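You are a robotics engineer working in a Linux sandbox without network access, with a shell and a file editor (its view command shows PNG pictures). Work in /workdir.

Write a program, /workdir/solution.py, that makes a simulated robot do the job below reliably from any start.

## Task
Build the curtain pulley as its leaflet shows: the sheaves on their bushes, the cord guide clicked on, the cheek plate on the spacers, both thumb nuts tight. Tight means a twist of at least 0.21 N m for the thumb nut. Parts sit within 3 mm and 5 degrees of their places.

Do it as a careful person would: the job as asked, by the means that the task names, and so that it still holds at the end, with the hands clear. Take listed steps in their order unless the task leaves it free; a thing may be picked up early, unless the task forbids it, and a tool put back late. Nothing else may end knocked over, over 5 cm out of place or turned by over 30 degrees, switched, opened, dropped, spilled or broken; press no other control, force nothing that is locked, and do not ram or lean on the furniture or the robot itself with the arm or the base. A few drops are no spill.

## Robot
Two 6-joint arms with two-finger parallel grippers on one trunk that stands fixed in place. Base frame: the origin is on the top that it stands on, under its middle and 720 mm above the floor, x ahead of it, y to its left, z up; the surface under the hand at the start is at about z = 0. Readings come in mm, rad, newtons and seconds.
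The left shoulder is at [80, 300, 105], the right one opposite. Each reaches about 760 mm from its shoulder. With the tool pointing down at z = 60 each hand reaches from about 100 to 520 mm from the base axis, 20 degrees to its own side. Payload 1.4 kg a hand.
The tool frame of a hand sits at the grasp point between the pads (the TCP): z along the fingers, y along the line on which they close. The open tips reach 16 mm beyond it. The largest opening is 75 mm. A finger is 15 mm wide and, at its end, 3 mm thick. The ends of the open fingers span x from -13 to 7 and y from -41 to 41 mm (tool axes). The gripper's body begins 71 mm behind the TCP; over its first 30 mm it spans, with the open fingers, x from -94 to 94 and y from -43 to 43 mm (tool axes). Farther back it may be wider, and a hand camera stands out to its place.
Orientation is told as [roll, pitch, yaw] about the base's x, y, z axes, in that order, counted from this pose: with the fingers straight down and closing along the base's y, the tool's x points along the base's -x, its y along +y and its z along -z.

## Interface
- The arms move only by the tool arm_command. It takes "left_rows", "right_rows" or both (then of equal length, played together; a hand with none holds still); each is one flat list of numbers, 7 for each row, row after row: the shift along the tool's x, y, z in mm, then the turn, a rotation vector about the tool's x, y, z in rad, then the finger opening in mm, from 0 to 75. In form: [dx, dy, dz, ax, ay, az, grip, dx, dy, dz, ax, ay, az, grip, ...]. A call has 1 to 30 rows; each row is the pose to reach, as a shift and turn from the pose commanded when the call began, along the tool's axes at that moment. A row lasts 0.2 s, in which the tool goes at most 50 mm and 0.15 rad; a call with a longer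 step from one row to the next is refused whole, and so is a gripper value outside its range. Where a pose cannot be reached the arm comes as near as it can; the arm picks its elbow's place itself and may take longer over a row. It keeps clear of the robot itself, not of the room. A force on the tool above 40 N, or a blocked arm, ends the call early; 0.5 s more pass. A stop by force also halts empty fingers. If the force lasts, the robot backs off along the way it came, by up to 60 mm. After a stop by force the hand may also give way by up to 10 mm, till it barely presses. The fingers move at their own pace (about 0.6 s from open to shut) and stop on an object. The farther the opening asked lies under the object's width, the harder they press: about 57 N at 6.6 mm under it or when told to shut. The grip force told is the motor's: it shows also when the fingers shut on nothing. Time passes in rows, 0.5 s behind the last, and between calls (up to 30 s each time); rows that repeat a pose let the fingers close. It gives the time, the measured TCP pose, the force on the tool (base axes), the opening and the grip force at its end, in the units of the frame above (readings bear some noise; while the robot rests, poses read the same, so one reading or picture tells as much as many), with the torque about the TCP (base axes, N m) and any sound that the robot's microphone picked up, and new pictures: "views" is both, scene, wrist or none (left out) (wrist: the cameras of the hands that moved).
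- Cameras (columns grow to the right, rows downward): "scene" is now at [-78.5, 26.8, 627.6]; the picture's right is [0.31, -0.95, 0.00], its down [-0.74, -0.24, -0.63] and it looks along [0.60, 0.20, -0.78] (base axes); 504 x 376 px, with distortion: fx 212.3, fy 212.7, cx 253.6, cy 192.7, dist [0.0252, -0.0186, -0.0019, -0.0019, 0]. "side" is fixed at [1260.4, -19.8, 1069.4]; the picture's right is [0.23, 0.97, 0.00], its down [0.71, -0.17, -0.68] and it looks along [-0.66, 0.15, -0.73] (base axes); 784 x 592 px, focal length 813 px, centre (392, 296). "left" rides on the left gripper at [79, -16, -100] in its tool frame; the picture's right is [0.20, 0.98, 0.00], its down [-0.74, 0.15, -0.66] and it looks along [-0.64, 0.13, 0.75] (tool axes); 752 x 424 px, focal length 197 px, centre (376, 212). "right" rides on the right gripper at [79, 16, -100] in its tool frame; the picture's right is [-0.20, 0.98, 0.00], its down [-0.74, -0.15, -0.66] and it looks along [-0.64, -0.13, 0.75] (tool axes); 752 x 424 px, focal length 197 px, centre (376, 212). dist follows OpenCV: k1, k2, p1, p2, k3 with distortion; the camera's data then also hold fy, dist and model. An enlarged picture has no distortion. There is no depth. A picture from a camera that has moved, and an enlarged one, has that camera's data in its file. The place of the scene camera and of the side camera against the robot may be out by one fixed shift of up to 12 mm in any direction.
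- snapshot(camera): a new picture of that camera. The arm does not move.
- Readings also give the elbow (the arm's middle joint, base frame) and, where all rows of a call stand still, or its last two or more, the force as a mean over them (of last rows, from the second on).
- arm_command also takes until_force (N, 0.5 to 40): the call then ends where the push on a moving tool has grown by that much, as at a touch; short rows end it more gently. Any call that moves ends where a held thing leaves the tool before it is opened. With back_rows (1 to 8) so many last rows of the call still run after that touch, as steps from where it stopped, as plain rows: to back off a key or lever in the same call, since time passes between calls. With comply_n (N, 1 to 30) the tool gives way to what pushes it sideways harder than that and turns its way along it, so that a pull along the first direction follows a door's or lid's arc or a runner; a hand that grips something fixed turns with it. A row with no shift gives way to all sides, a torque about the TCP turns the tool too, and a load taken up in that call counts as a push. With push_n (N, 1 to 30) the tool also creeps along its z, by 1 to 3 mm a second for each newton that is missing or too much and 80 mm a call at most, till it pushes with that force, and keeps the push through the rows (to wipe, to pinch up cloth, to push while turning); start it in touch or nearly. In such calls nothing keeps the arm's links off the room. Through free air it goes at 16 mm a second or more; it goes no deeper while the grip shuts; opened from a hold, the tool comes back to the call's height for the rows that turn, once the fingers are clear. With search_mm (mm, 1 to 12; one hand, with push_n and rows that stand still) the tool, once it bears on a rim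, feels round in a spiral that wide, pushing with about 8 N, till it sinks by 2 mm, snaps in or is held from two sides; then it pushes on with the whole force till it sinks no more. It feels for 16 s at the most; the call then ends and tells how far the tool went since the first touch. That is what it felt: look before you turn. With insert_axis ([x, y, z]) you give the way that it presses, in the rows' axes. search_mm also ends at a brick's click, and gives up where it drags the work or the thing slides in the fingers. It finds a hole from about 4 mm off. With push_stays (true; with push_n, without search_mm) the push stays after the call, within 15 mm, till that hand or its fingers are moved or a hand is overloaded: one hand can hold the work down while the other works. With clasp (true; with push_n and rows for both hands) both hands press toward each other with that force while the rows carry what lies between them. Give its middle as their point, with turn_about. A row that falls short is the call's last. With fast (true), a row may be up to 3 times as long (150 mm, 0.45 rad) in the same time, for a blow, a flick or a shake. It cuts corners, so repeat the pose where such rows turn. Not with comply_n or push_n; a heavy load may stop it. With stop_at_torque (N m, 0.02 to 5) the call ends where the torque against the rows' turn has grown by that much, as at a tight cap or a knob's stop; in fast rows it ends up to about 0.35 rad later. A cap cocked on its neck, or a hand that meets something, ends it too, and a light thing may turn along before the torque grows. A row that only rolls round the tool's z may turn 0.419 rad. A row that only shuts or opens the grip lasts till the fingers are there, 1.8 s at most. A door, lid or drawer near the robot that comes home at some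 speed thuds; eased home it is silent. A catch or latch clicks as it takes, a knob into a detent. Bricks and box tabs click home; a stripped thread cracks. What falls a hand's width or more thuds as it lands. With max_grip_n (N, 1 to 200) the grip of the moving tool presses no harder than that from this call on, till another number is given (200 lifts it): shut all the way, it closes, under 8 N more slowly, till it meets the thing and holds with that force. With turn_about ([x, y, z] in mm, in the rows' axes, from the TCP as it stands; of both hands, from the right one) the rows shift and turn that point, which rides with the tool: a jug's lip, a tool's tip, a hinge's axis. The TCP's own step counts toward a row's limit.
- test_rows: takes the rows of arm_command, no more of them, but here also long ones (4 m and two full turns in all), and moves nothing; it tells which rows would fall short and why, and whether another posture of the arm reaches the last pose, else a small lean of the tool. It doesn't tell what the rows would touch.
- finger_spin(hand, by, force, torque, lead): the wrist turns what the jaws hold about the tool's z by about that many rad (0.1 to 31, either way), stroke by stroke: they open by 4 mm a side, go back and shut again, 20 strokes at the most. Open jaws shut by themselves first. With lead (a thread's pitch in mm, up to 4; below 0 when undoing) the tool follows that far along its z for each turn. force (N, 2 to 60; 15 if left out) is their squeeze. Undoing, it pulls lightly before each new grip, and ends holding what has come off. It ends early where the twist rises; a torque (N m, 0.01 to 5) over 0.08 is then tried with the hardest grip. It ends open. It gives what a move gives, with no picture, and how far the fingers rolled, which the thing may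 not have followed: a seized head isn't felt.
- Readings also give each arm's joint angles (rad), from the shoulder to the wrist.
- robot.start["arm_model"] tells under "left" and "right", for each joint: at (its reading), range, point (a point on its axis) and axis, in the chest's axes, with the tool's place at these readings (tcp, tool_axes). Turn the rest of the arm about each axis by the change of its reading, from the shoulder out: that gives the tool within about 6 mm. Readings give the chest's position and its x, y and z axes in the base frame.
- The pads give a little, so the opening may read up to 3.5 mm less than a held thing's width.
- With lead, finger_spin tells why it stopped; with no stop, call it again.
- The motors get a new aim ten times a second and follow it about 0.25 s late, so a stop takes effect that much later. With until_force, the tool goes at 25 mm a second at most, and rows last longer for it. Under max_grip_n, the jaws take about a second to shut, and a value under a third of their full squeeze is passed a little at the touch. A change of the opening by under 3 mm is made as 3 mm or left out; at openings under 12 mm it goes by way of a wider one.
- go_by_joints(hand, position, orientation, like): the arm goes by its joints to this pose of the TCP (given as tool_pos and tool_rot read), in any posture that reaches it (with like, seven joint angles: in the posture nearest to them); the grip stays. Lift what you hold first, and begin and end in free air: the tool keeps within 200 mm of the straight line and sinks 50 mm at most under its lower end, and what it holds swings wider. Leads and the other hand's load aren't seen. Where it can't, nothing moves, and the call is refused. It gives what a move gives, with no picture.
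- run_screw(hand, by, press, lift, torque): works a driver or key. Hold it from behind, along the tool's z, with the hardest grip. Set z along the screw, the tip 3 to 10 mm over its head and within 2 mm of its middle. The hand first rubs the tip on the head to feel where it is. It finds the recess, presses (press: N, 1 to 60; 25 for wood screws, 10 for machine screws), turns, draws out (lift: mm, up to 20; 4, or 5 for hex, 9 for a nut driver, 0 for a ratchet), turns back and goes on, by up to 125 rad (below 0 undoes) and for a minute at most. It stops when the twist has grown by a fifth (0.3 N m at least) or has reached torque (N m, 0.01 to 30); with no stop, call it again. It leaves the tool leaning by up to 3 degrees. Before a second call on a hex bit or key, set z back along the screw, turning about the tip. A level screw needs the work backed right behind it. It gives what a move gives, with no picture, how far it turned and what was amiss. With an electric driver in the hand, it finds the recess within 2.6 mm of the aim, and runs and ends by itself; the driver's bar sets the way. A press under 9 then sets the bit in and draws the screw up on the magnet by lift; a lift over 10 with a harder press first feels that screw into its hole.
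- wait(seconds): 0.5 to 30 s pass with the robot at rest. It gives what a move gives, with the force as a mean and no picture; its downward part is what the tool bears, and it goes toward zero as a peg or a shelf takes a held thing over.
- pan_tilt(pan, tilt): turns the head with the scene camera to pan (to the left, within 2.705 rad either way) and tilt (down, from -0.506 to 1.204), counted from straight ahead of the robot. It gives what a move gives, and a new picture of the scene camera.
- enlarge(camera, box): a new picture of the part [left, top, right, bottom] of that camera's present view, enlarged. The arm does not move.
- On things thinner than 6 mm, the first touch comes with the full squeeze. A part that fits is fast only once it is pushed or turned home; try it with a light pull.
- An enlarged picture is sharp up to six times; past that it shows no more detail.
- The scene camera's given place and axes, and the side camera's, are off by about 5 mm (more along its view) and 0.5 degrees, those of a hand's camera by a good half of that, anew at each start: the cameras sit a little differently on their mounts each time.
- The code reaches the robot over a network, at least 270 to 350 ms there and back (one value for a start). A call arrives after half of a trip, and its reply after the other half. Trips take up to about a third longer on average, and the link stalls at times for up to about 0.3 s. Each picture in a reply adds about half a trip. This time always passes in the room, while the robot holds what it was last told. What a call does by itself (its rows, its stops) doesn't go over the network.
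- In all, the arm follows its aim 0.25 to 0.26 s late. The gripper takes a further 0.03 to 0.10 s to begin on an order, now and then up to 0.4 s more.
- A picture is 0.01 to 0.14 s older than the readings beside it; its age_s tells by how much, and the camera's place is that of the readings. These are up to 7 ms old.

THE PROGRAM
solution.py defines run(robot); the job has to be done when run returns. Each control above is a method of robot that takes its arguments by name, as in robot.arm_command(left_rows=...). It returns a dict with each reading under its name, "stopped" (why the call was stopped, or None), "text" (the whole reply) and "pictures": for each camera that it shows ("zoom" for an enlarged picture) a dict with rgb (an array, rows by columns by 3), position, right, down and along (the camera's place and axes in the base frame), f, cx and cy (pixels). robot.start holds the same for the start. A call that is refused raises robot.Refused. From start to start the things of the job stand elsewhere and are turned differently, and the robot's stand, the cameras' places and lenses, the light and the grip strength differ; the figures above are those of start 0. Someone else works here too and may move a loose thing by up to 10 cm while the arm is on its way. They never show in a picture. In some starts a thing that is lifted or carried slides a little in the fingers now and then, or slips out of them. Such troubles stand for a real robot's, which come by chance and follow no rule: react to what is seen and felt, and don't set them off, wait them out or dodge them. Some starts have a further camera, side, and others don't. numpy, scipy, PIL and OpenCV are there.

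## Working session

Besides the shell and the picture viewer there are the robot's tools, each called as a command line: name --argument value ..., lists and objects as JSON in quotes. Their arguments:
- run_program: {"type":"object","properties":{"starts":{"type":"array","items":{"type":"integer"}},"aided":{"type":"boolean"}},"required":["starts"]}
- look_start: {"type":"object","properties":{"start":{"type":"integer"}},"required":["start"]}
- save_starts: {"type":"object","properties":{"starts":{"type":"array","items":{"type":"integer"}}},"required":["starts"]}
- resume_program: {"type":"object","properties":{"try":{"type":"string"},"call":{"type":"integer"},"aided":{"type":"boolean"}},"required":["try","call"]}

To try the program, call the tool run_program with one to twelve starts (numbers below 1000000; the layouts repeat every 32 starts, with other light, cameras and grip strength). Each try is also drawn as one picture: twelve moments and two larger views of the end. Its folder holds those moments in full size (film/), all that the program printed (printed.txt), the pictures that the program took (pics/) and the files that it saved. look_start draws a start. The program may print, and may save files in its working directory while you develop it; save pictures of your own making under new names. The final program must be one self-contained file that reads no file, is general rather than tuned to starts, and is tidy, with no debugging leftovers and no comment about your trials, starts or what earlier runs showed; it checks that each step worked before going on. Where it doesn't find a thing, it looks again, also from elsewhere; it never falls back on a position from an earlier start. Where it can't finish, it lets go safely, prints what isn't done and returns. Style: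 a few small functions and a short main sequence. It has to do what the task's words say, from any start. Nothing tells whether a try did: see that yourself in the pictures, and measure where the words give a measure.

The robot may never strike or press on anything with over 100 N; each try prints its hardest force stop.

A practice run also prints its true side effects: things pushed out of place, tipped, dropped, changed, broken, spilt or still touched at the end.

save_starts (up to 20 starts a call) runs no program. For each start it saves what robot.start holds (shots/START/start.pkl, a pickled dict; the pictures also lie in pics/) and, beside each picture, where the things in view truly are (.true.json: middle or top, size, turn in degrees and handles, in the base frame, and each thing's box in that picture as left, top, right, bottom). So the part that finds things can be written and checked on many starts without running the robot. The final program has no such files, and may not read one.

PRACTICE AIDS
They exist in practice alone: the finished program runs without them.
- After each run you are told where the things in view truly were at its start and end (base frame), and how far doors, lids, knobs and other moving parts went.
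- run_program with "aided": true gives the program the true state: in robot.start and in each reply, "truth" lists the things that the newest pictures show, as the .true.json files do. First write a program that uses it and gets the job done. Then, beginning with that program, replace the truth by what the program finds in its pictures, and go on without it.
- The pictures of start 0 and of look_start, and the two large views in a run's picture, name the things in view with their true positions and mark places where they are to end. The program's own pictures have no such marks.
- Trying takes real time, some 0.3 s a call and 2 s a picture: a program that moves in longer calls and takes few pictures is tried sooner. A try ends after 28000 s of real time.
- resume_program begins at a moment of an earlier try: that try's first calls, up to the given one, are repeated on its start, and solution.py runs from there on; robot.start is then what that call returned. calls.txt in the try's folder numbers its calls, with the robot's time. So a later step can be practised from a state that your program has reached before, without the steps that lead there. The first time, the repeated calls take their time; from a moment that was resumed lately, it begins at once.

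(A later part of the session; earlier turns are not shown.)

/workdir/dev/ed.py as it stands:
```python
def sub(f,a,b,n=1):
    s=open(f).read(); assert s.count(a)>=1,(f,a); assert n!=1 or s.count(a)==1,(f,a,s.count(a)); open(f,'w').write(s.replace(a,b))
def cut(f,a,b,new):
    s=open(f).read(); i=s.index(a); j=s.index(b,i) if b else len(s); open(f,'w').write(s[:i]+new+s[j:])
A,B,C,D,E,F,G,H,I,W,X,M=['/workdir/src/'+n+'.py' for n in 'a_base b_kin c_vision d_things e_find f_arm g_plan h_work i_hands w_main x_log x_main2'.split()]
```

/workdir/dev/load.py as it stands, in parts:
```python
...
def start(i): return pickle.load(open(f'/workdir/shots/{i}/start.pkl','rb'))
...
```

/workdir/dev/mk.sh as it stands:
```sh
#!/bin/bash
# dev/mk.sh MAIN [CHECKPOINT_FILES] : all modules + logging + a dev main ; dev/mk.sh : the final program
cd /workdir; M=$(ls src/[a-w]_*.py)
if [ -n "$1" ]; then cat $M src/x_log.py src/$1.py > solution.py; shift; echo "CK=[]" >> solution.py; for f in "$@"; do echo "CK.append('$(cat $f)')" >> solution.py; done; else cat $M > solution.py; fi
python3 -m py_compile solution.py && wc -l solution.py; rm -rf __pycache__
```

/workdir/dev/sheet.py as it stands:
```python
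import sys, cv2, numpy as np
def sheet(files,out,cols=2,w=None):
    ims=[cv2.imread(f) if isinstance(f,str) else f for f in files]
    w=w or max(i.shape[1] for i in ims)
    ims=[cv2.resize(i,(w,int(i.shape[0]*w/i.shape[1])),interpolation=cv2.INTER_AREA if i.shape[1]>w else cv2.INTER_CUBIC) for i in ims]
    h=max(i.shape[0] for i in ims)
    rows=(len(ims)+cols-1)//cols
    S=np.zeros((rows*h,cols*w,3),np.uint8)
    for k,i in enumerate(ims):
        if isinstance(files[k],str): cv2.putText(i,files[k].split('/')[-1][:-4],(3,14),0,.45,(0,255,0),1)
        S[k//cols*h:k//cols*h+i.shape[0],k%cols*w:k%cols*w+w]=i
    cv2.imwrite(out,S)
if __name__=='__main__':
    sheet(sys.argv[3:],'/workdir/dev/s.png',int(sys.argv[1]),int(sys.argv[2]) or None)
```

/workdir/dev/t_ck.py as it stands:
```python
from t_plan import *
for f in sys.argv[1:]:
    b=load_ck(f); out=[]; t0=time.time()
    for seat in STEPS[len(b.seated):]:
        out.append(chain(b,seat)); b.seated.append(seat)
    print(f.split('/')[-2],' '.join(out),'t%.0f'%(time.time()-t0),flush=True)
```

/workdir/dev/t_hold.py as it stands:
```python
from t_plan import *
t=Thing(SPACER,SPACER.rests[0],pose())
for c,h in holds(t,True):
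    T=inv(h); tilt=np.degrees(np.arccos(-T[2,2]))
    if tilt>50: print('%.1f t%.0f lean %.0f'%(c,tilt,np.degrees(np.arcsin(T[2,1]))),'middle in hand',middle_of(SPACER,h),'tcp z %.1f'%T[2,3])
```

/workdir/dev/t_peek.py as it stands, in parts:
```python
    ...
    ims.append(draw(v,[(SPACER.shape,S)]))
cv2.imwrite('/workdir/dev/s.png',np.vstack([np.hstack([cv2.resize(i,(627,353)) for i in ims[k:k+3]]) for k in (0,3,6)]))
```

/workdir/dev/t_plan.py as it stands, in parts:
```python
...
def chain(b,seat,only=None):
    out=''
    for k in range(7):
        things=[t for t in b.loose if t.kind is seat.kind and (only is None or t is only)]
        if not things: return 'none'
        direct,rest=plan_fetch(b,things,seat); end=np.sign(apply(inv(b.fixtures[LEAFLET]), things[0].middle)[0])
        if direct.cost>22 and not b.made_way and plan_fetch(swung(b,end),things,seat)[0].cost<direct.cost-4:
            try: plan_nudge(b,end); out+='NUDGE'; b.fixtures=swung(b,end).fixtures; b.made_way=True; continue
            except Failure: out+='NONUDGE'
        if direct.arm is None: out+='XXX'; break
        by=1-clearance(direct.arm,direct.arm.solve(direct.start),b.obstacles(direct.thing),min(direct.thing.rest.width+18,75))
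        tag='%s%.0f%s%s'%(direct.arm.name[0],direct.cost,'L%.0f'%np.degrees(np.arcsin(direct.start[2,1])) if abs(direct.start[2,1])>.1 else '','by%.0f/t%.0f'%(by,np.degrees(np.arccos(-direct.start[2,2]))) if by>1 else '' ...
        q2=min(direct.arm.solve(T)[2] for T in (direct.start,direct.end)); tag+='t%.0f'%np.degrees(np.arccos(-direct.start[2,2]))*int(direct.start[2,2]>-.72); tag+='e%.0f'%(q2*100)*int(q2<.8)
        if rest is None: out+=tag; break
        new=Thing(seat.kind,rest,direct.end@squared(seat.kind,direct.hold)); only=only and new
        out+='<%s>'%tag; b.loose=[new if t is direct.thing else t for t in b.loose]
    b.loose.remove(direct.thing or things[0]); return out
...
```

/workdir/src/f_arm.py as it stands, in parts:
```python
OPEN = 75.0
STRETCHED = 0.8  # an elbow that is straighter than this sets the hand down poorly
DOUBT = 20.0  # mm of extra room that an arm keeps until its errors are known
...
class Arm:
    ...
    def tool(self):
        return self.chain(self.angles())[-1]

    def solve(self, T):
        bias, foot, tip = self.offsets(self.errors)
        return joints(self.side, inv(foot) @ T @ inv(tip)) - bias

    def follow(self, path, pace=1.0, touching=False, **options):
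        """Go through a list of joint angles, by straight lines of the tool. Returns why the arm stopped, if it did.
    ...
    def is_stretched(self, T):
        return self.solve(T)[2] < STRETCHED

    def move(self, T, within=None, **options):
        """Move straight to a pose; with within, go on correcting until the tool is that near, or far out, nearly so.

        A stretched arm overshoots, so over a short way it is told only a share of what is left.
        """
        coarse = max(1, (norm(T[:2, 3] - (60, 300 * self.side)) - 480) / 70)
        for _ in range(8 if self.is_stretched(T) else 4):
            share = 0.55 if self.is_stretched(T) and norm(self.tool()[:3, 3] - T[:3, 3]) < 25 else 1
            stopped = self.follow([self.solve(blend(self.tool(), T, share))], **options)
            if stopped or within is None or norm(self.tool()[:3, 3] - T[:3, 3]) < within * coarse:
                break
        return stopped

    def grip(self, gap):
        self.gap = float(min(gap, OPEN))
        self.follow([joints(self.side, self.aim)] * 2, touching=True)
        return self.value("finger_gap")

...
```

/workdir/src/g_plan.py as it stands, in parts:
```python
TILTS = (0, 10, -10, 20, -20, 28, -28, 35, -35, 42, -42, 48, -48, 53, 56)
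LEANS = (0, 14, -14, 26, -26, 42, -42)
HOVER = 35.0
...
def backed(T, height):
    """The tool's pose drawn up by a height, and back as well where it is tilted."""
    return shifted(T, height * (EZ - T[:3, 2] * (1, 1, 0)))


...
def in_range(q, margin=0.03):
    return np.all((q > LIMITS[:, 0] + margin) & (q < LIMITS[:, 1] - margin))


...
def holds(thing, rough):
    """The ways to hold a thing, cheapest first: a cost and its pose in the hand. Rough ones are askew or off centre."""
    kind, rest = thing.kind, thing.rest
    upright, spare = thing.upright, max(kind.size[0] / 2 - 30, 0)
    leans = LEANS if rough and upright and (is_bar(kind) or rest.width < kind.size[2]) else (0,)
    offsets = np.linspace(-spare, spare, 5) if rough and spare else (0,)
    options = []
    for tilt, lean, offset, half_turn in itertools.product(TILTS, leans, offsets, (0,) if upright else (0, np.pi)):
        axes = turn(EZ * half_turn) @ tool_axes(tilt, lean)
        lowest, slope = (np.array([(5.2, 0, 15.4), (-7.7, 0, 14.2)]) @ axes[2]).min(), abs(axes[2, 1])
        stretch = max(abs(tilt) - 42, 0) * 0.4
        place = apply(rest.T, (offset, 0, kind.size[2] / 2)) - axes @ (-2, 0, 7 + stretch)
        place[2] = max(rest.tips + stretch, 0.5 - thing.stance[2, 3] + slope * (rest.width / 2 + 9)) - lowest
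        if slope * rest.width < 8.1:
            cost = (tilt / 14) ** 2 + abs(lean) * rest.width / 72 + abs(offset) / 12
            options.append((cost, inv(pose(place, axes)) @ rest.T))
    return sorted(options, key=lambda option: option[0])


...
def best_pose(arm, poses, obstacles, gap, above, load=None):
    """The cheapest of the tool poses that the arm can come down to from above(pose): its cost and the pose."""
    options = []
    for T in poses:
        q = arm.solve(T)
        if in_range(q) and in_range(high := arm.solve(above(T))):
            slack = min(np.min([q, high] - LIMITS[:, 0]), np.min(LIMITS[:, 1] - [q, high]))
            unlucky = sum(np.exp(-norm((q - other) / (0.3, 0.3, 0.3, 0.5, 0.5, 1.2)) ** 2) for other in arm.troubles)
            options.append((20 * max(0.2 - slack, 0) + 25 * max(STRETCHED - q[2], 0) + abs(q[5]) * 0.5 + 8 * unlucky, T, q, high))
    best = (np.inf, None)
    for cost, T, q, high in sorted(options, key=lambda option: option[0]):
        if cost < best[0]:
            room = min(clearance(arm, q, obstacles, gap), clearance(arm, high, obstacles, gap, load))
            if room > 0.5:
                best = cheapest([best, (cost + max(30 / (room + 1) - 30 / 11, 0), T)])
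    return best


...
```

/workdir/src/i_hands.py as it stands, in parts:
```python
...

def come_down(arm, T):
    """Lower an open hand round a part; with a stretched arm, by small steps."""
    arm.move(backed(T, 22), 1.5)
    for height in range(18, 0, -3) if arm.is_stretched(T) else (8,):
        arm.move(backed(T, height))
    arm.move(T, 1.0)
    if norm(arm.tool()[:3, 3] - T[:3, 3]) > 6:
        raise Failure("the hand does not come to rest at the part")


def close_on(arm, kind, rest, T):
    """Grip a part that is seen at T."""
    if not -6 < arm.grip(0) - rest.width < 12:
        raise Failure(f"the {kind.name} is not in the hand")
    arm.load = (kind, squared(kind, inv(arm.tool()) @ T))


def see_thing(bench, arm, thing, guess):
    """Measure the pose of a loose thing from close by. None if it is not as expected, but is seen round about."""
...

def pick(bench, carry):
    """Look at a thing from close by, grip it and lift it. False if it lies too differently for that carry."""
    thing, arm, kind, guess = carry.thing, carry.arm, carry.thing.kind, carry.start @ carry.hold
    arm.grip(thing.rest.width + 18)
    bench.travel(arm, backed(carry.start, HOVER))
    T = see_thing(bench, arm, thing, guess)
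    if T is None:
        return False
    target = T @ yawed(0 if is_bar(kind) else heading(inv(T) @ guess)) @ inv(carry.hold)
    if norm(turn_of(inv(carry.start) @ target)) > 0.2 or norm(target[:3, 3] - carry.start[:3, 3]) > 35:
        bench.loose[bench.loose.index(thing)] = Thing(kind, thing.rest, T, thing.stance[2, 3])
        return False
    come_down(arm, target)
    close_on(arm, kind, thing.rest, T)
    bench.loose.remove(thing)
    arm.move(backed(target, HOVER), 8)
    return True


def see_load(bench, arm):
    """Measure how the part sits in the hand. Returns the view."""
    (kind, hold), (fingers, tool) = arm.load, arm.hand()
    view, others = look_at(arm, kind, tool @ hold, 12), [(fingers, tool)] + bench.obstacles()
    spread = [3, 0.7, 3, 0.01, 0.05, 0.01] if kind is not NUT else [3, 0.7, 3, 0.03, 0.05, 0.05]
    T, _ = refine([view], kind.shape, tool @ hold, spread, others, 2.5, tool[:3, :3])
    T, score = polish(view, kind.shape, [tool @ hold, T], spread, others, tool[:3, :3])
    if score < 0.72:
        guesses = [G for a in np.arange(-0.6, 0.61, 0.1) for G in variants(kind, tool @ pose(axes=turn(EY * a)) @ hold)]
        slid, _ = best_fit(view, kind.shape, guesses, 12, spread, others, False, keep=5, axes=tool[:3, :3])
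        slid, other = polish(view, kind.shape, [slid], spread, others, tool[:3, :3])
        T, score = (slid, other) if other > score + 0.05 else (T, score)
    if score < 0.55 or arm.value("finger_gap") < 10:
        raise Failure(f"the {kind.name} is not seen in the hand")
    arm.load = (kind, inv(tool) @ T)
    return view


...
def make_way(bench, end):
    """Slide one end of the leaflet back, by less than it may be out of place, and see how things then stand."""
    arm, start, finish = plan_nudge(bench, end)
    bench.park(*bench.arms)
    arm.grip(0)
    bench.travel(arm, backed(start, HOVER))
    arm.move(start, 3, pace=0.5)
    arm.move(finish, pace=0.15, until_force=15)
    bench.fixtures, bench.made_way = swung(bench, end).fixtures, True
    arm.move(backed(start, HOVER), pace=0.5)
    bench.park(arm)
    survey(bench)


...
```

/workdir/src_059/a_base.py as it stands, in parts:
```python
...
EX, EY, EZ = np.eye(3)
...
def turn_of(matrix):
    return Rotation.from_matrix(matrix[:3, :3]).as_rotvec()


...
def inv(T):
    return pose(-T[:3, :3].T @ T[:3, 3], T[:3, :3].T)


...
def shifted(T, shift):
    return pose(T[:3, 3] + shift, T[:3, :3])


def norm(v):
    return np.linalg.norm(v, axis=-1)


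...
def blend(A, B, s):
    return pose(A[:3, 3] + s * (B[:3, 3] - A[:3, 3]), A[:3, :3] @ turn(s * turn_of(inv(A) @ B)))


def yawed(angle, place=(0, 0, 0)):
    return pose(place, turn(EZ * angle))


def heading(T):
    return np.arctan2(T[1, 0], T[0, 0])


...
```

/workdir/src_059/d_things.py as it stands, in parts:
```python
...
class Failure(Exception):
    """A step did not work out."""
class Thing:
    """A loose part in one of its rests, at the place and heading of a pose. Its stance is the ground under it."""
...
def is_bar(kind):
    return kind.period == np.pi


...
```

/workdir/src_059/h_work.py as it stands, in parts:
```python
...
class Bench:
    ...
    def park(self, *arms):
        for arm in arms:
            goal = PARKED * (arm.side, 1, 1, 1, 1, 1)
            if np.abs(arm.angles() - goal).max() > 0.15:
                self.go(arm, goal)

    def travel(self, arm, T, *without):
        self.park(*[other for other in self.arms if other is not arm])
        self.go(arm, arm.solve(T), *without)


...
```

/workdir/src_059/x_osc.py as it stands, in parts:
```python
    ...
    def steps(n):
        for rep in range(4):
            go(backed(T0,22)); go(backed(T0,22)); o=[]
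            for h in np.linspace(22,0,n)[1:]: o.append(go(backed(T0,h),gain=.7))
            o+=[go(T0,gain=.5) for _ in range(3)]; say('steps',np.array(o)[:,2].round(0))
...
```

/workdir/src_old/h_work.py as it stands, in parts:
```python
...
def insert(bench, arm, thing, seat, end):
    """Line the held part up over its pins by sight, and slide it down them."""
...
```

```bash
cd /workdir && cat > /tmp/e3.py <<'EOF'
import sys; sys.path.insert(0,'/workdir/dev')
from ed import *
cut(I,'def come_down(arm','def close_on(arm','')
cut(I,'def pick(bench','def see_load(','''def pick(bench, carry):
    """Look at a thing from close by, grip it and lift it. False if it lies too differently for that carry.

    A stretched arm falls short of its readings, so it looks again from straight above, and comes down by small steps.
    """
    thing, arm, kind, target = carry.thing, carry.arm, carry.thing.kind, carry.start
    stretched = arm.is_stretched(target)
    arm.grip(thing.rest.width + 18)
    bench.travel(arm, backed(target, HOVER))
    for _ in range(3 if stretched else 1):
        T = see_thing(bench, arm, thing, target @ carry.hold)
        if T is None:
            return False
        target = T @ yawed(0 if is_bar(kind) else heading(inv(T) @ target @ carry.hold)) @ inv(carry.hold)
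        if norm(turn_of(inv(carry.start) @ target)) > 0.2 or norm(target[:3, 3] - carry.start[:3, 3]) > 35:
            bench.loose[bench.loose.index(thing)] = Thing(kind, thing.rest, T, thing.stance[2, 3])
            return False
        if not in_range(arm.solve(target), 0):
            raise Failure(f"the {kind.name} is out of this hand's reach")
        arm.move(shifted(target, EZ * 20) if stretched else backed(target, 22), 1.5)
    for step in [shifted(target, EZ * height) for height in range(15, 0, -3)] if stretched else [backed(target, 8)]:
        arm.move(step)
    arm.move(target, 1.0)
    if norm(arm.tool()[:3, 3] - target[:3, 3]) > 6:
        raise Failure(f"the hand does not come to rest at the {kind.name}")
    close_on(arm, kind, thing.rest, T)
    bench.loose.remove(thing)
    arm.move(backed(target, HOVER), 8)
    return True


''')
sub(G,'LEANS = (0, 14, -14, 26, -26, 42, -42)','LEANS = (0, 14, -14, 26, -26, 42, -42, 57, -57)')
sub(G,'if slope * rest.width < 8.1:','if slope * rest.width < (11.5 if abs(lean) > 50 else 8.1):')
sub(G,'25 * max(STRETCHED - q[2], 0)','40 * max(STRETCHED - q[2], 0)')
EOF
python3 /tmp/e3.py; cd dev; python3 t_hold.py | tail -14; (python3 t_ck.py ../runs/054_start73/ck_350* ../runs/054_start105/ck_341* ../runs/054_start137/ck_389*  > /tmp/a.txt 2>&1 &) ; timeout 560 python3 t_ck.py ../runs/054_start131/ck_374* ../runs/054_start259/ck_140* ../runs/054_start127/ck_732* ; sleep 30; cat /tmp/a.txt
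```

```text
23.2 t66 lean 39 middle in hand [-6.314 -4.018  9.609] tcp z 22.6
23.2 t66 lean -39 middle in hand [-6.314  4.018  9.609] tcp z 22.6
24.8 t63 lean 24 middle in hand [ 3.542 -2.794 14.503] tcp z 22.4
24.8 t63 lean -24 middle in hand [ 3.542  2.794 14.503] tcp z 22.4
26.0 t69 lean 34 middle in hand [ 2.562 -3.445 11.637] tcp z 20.1
26.0 t69 lean -34 middle in hand [ 2.562  3.445 11.637] tcp z 20.1
26.0 t69 lean 34 middle in hand [-5.408 -2.574 11.071] tcp z 21.5
26.0 t69 lean -34 middle in hand [-5.408  2.574 11.071] tcp z 21.5
26.5 t65 lean 22 middle in hand [ 4.411 -2.893 15.813] tcp z 23.3
26.5 t65 lean -22 middle in hand [ 4.411  2.893 15.813] tcp z 23.3
28.6 t71 lean 30 middle in hand [ 3.16  -3.261 13.518] tcp z 20.6
28.6 t71 lean -30 middle in hand [ 3.16   3.261 13.518] tcp z 20.6
30.2 t72 lean 28 middle in hand [ 4.153 -3.481 14.86 ] tcp z 21.6
30.2 t72 lean -28 middle in hand [ 4.153  3.481 14.86 ] tcp z 21.6
054_start131 NUDGE<r19t53e79>r2 <r1>r3 <r36L10e46>r2 r7 r4 t12
054_start259 l10 r5 l5 r5 NUDGE<r17t53e80>r2 <r1>r3 <r35L10e48>r2 r7 r4 t14
054_start127 l18t53 t2
054_start73 NUDGE<l27L-39t66>r1 <l1>l1 <l16L-11>l1 l4 l5 t20
054_start105 NUDGE<l27L-39t66>r1 <l1>l1 <l16L-11>l1 l4 l4 t20
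```

```bash
cd /workdir && dev/mk.sh x_main2 runs/054_start127/ck_732_thumbnut.txt runs/054_start131/ck_547_cheekplate.txt runs/054_start259/ck_140_bush.txt runs/054_start73/ck_350_spacer.txt && echo "MORE=1" >> solution.py
```

```text
1784 solution.py
```

resume_program --try "054_start73" --call 350

```text
start 73: the program ran to its end; ended at 829 s after 120 calls; force stops 0; side effects: none; picture: runs/065_start73/film.png
truly, at the start (base frame, mm): bronze bush middle [293.0, -10.0, 12.0], turned -24.0 degrees; red sheave wheel middle [95.0, 62.0, 9.0], turned 63.0 degrees; spacer sleeve middle [438.0, 406.0, 12.0], turned -173.0 degrees; bronze bush middle [203.0, 278.0, 12.0], turned 45.0 degrees; white sheave wheel middle [306.0, 368.0, 9.0], turned -144.0 degrees; spacer sleeve middle [744.0, 159.0, 12.0], turned -18.0 degrees; cheek plate middle [612.0, 303.0, 19.0], turned -113.0 degrees; thumb nut middle [470.0, 81.0, 9.0], turned -149.0 degrees; thumb nut middle [111.0, 180.0, 9.0], turned 122.0 degrees; cord guide middle [246.0, 195.0, 9.0], turned -147.0 degrees; pulley frame middle [374.0, 149.0, 29.0], turned -135.0 degrees; batten rest middle [612.0, 303.0, 8.0], turned -113.0 degrees; curtain pulley leaflet middle [597.0, -42.0, 133.0], turned -134.0 degrees; pinspot leaflet middle [832.0, -309.0, 133.0], turned 45.0 degrees
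truly, at the end (base frame, mm): bronze bush middle [404.0, 177.0, 20.0], turned 5.0 degrees; red sheave wheel middle [405.0, 177.0, 20.0], turned 170.0 degrees; spacer sleeve middle [440.0, 213.0, 20.0], turned -164.0 degrees; bronze bush middle [346.0, 119.0, 20.0], turned -31.0 degrees; white sheave wheel middle [347.0, 119.0, 20.0], turned -160.0 degrees; spacer sleeve middle [310.0, 84.0, 20.0], turned -105.0 degrees; cheek plate middle [612.0, 303.0, 19.0], turned -113.0 degrees; thumb nut middle [452.0, 79.0, 9.0], turned -142.0 degrees; thumb nut middle [111.0, 180.0, 9.0], turned 122.0 degrees; cord guide middle [246.0, 195.0, 9.0], turned -147.0 degrees
Stopped: limit. Not done: cord guide, cheek plate, thumb nut, thumb nut.
```

```bash
cd /workdir; d=$(ls -d runs/065*); dev/ts.sh $d | cut -c1-700; grep -n "pick\|move\|grip\|!!\|plan\|fit spacer\|set_down\|found" $d/trace.txt | cut -c1-170 | head -50
```

```text
065_start73: |350spa {left hand out of reach, approa} <survey> l29t66 <set_down> ?spa5:0.37 ?spa6:0.42 r1t10 70 60 55 54 50 50 38 W 24 0 S1.0 !!Stopped: limit. Not done: cord guide, cheek plate, thumb nut, thumb nut. END470
4: 624.1    grip 0.0 40.6
5: 635.7    move [615.8 136.2  34. ] off [1.5 1.4 1.8] [ 0.  -0.2 -0. ] F [-1.   0.4 -0.1] gap 0.0
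6: 639.1    move [660.8  92.2  34. ] off [ 4.1  6.9 13.2] [ 0.5 -1.7  1.2] F [-8.4  3.7  2.1] gap 0.0
7: 640.7    move [587.8 136.2  69. ] off [  4.1  -9.8 -10.2] [-1.5  0.2 -0.7] F [ 2.4 -2.4 -0.4] gap 0.0
10: 662.8 found [('gui', 1, 244, 198, 9), ('pla', 0, 611, 305, 19), ('nut', 0, 451, 82, 9), ('nut', 0, 109, 183, 9), ('spa', 0, 744, 161, 12)] frame [373.68 151.83] leafl
13: 662.8 plan l 29 t66
14: 662.8 pick  
15: 694.1    fit spacer [2] 0.91 [ 0.04 -0.03 -0.   -0.03 -0.04 -0.  ]
16: 696.8    move [736.  164.4  42.8] off [1.8 0.7 2.8] [-0.1 -0.2  0.1] F [ 4.4 -0.8  0.2] gap 35.9
17: 696.8    fit spacer [3] 0.84 [-0.21  0.14  0.03 -0.09  0.01  0.  ]
18: 698.5    move [738.7 162.3  44. ] off [-0.4  1.   0.9] [0.1 0.1 0.1] F [0.2 0.6 0.8] gap 35.9
19: 698.5    fit spacer [4] 0.87 [ 0. -0. -0.  0.  0. -0.]
20: 700.2    move [739.4 161.7  43.4] off [-0.3  1.2  2.7] [-0.3 -0.3  0.2] F [-0.8  0.5 -0.1] gap 35.9
21: 701.2    move [739.4 161.7  38.4] off [1.7 0.7 6.5] [-0.2 -0.5 -0. ] F [1.6 0.1 0.3] gap 35.9
22: 702.3    move [739.4 161.7  35.4] off [-0.1  0.5  4.9] [-0.2 -0.6 -0.1] F [ 6.  -0.7 -0.3] gap 35.9
23: 703.3    move [739.4 161.7  32.4] off [-0.1 -0.1  4.7] [ 0.1 -0.3  0. ] F [-0.3 -0.6  0.8] gap 35.9
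24: 704.3    move [739.4 161.7  29.4] off [ 0.5 -0.7  1.3] [ 0.2  0.1 -0.2] F [-1.5  0.6  0.2] gap 35.9
25: 705.5    move [739.4 161.7  26.4] off [ 0.9 -1.5  3.9] [ 0.2 -0.2 -0.2] F [ 6.9 -0.8 -0.8] gap 35.9
26: 707.5    move [739.4 161.7  23.4] off [-0.1 -0.3  2.9] [ 0.1  0.  -0.1] F [-0.3 -0.3  0.9] gap 35.9
27: 709.0    grip 16.2 60.0
28: 710.1    move [709.5 173.4  58.4] off [ 1.7 -2.1 -1.2] [ 0.3 -1.1  0.2] F [ 0.9 -0.7  0.7] gap 16.2
29: 710.1   pick -> True cpu 1
30: 710.1 set_down  left  
31: 715.0    fit spacer [5] 0.37 [ 2.66 -2.68 -1.98 -1.57 -1.16  0.09]
32: 715.0    fit spacer [6] 0.42 [-0.02 -0.04 -0.01 -0.08  0.14 -0.  ]
33: 720.7    move [145.4   8.9  40. ] off [ 1.4 -1.4  1.8] [-0.4 -0.3  0.1] F [ 0.6 -0.8  0.1] gap 16.2
34: 724.8    move [145.4   3.1  32. ] off [ 1.6 -2.6  3.6] [-0.9 -0.4 -0. ] F [-0.6  0.5  5.3] gap 16.2
37: 728.8 plan r 1 t10
38: 728.8 pick  
39: 756.0    fit spacer [7] 0.92 [-0.02  0.01  0.01  0.02  0.02 -0.  ]
40: 759.7    move [131.8  -8.5  45.3] off [ 0.6 -0.5 -0.7] [-0.3  0.3  0.1] F [-1.6 -2.9 -1.7] gap 35.9
41: 760.7    move [132.3  -6.2  31.3] off [-0.2  1.1  1. ] [-0.1  0.1  0.4] F [-0.5 -1.8  0.7] gap 35.9
42: 762.7    move [132.6  -4.8  23.3] off [-0.2 -0.2 -0.3] [ 0.  0. -0.] F [-0.2  0.3  0.1] gap 35.9
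43: 764.1    grip 16.5 60.1
44: 765.1    move [131.4 -10.7  58.3] off [ 1.2 -1.8 -0.7] [-0.7  0.3  0.1] F [-0.6 -0.6 -0.9] gap 16.5
45: 765.1   pick -> True cpu 1
47: 769.1    fit spacer [8] 0.93 [-0.6   0.   -0.18 -0.21 -0.08  0.01]
50: 773.5    move [308.4  83.5  91. ] off [ 0.5 -0.4  0.1] [ 0.2  0.  -0.1] F [-0.3 -1.7 -0.5] gap 16.5
51: 773.5    fit spacer [10] 0.95 [ 0.02  0.09 -0.01  0.21 -0.04  0.02]
54: 778.8    move [308.2  83.6  84. ] off [-0.3  0.8  2. ] [ 0.4 -0.1  0.2] F [ 0.3 -0.5 -0.3] gap 16.5
55: 778.8    fit spacer [12] 0.90 [-0.06  0.02  0.1  -0.02 -0.06  0.01]
58: 782.1    move [306.8  84.8  84.1] off [-0.4  0.   0.8] [-0.  -0.1  0.1] F [-0.1 -1.   0. ] gap 16.5
59: 782.1    fit spacer [14] 0.89 [ 0.11 -0.03 -0.19  0.01  0.15  0.  ]
63: 785.8    fit spacer [16] 0.92 [ 0.07 -0.02 -0.11  0.05  0.09  0.01]
67: 792.0    fit spacer [18] 0.94 [ 0.1  -0.06 -0.09 -0.1   0.04  0.02]
71: 798.1    fit spacer [20] 0.90 [-0.16  0.05  0.18 -0.01 -0.09  0.  ]
77: 801.4    fit spacer [22] 0.90 [-0.04 -0.06  0.03 -0.09  0.   -0.03]
82: 809.8    fit spacer [24] 0.95 [ 0.16 -0.12 -0.36 -0.4  -0.25  0.  ]
89: 814.9    fit spacer [27] 0.93 [ 0.03  0.    0.04 -0.    0.   -0.  ]
91: 814.9 !! Stopped: limit. Not done: cord guide, cheek plate, thumb nut, thumb nut.
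```

```bash
cd /workdir && cp -r src src_065; python3 dev/sheet.py 3 620 runs/065_start73/f003_* runs/065_start73/f005_* runs/065_start73/f006_* runs/065_start73/f007_*; grep -n "TEXT" runs/065_start73/trace.txt | cut -c1-250
```

```text
8: 650.9    TEXT left hand out of reach, approached as far as the arm can: row 11 (row 11: joint 4 at its end (1 is at the shoulder); short by 23.0 mm and 0.052 rad)
```

View /workdir/dev/s.png

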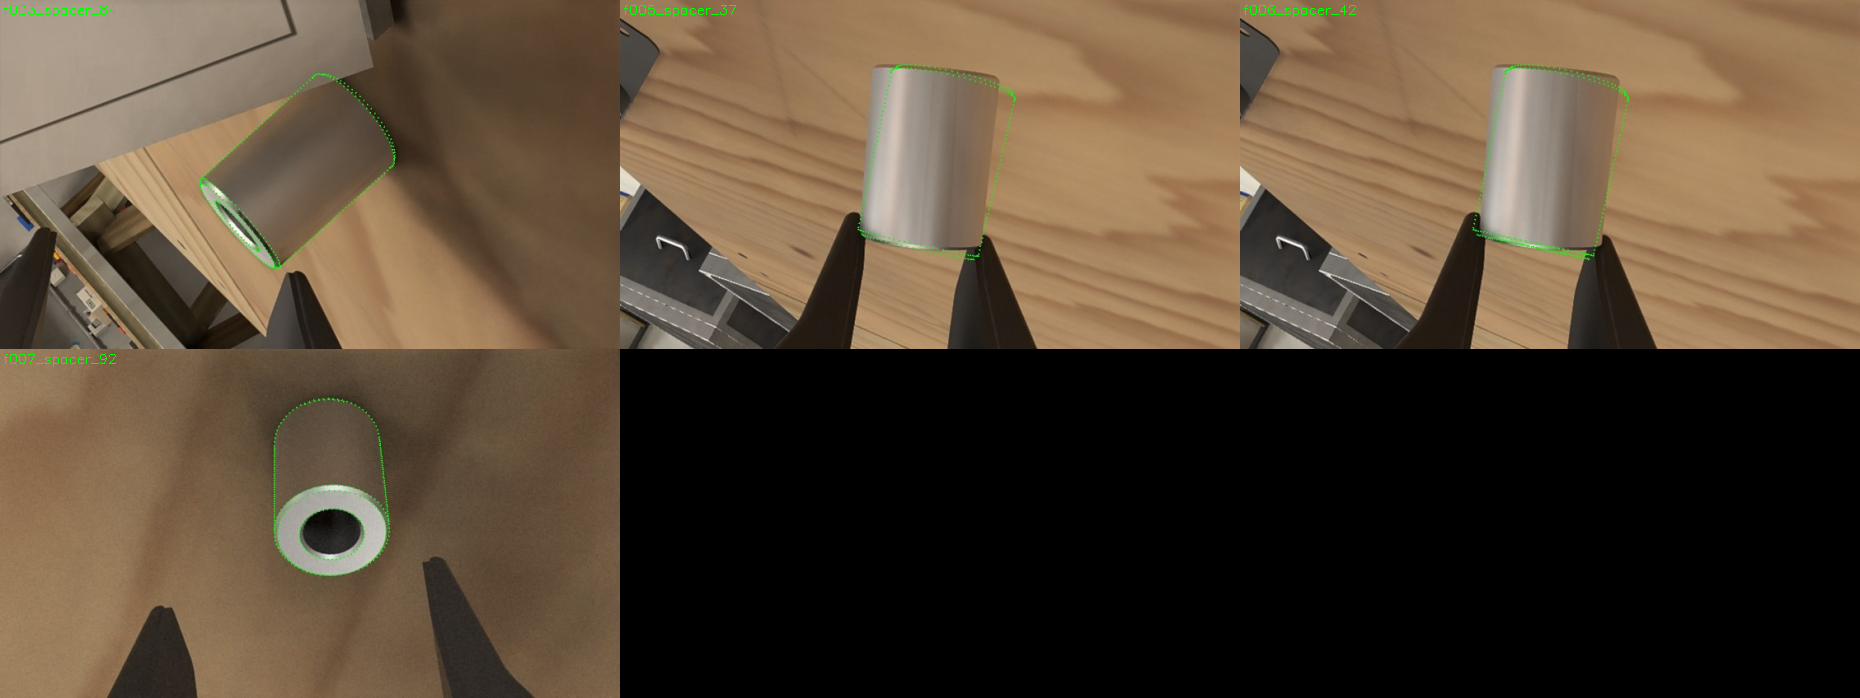

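```bash
cd /workdir && cat > /tmp/e4.py <<'EOF'
import sys; sys.path.insert(0,'/workdir/dev')
from ed import *
sub(F,'STRETCHED = 0.8 ','STRETCHED = 0.95 ')
sub(G,'40 * max(STRETCHED - q[2], 0)','60 * max(STRETCHED - q[2], 0) ** 2')
cut(F,'        coarse = max(1,','        return stopped\n\n    def grip','''        stretched, coarse = self.is_stretched(T), np.interp(self.solve(T)[2], (0.45, 0.8, 1.3), (4, 1.8, 1))
        for _ in range(8 if stretched else 4):
            share = 0.55 if stretched and norm(self.tool()[:3, 3] - T[:3, 3]) < 25 else 1
            stopped = self.follow([self.solve(blend(self.tool(), T, share))], **options)
            if stopped or within is None or norm(self.tool()[:3, 3] - T[:3, 3]) < within * coarse:
                break
''')
sub('/workdir/dev/t_plan.py','int(q2<.8)','int(q2<.95)')
EOF
python3 /tmp/e4.py; cd dev; (python3 t_plan.py $(seq 0 15) > /tmp/a.txt 2>&1 &) ; timeout 570 python3 t_plan.py $(seq 16 31) > /tmp/b.txt; sleep 5; cat /tmp/a.txt /tmp/b.txt
```

```text
0 l1 l3 <l5>l4 l6 l2 l3 <r1>l1 <l16L-11e85>l1 l4 [l25/0] l3 [l25/0] t7
1 r1 r1 r4 l5 l2 l3e93 <r1>r1 l1 l4 [l25/0] r4 [r25/0] t3
2 l1 l1 l4 l4 l1 l2e91 <l3>l1 l7e95 l4 [l25/0] l4 [r25/0] t4
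3 r3 <l8L-26e94>r1 r5 l5 r5e93 NUDGE<r26L8t54e70>r2 <r1>r3 <r27L10>r2 r8e83 [r12/35] r4 [r25/0] t22
4 r1 r1 r4 r4 l2 l3e93 <r3>r1 l2 l4 [l25/0] r4 [r25/0] t4
5 r1 r5 r4 l6 l2 l3e93 <r3>r1 l3 l4e93 [l25/0] r3 [r25/0] t4
6 l1 l1 l4 l4 l1 l2 <l1>l1 l5e92 l3 [l25/0] l3 [l25/0] t4
7 r1 r1 r4 l5 l2 l3e93 <r2>r1 l2 l4 [l25/0] r3 [r25/0] t4
8 r1 r3 l4 l6e94 l2e84 r7 <r1>r1 l2 l4 [l25/0] r3 [r25/0] t4
9 l1 l1 l6 l4 l2 NUDGE<l31L-8t54e61>l1 <l1>l1 <l11e78>l1 l4 [l25/0] l4 [l25/0] t21
10 l1 r3 r5 r4 l1 l2 <l4e90>l0 l1 l3 [l25/0] r4 [r25/0] t4
11 r1 r1 r4 r4 l2 l2 <r6>r0 l1 l3 [l25/0] r3 [r25/0] t5
16 l1 r1 l4 l4 l1 l2 <l23>l1 l5e95 l4 [l25/0] r4 [r25/0] t8
17 l1 l2e85 l4 l4 l1 l1 <l2>l1 l4e81 l3 [l25/0] l4 [l25/0] t4
18 r1 r1 r4 l5 l2 r3 <r1>r1 l1 r4 [r25/0] r7e93 [r25/0] t4
19 r1 r1 r4 l5 l2 r2 <r1>r1 l1 l4 [l25/0] r5 [r25/0] t3
20 l1 r1 r4 l5 l2 l3e93 <r1>r1 l1 l4 [l25/0] r3 [r25/0] t4
21 l1 l1 l4 l4 l1 l1 <r3>l1 l2 l3 [l25/0] <r5>r3 [r25/0] t10
22 l1 l1 l7 l4 l2 <l16L-9t50e83>l1 <l1>l1 l10e95 l4 [l25/0] l4 [l25/0] t8
23 r1 r1 r4 r4 r2 r2 <r1>r1 l5 l4 [r25/0] r3 [r25/0] t3
24 r1 r1 r4 r4 l2 l3e93 <r3e89>r0 l2 l4 [l25/0] r3 [r25/0] t3
25 r1 r1 r4 r4 r2 r6 <r1>r1 r4e90 l4 [r25/0] r3 [r25/0] t3
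26 l1 none l5 l4 l1 l2 <l2>l1 l5e91 l4e90 [l25/0] l5 [l25/0] t4
27 l1 r1 r4 l5 l2 l6e93 <r1>r0 l1 l4 [l25/0] r3 [r25/0] t3
28 l1 l4 <r0>l4 l4 l2 l6 <l1>l1 l6e84 l4 [l25/0] l4 [l25/0] t6
29 l1 r3 l4 l4 l2 l2 <r5>l1 l3 l3 [l25/0] l3 [r25/0] t5
30 l1 r3 r4 l5 l2 l3e93 <r4>r1 l1 l4 [l25/0] r3 [r25/0] t4
31 l1 r3 <r4>l4 l4 l1 l1 <r1>l1 l5 l4 [l25/0] <l17t48e69>l3 [r25/0] t9
```

```bash
cd /workdir && cat > /tmp/e5.py <<'EOF'
import sys; sys.path.insert(0,'/workdir/dev')
from ed import *
sub(F,'STRETCHED = 0.95 ','STRETCHED = 0.9 ')
sub(G,'60 * max(STRETCHED - q[2], 0) ** 2','75 * max(STRETCHED - q[2], 0) ** 2')
sub(I,'''    arm.move(backed(start, HOVER), pace=0.5)
    bench.park(arm)''','''    arm.move(backed(start, 2 * HOVER), pace=0.5)
    bench.park(arm)''')
sub('/workdir/dev/t_plan.py','int(q2<.95)','int(q2<.9)')
EOF
python3 /tmp/e5.py; rm -rf src_065; cp -r src src_066; dev/mk.sh x_main2
```

```text
1780 solution.py
```

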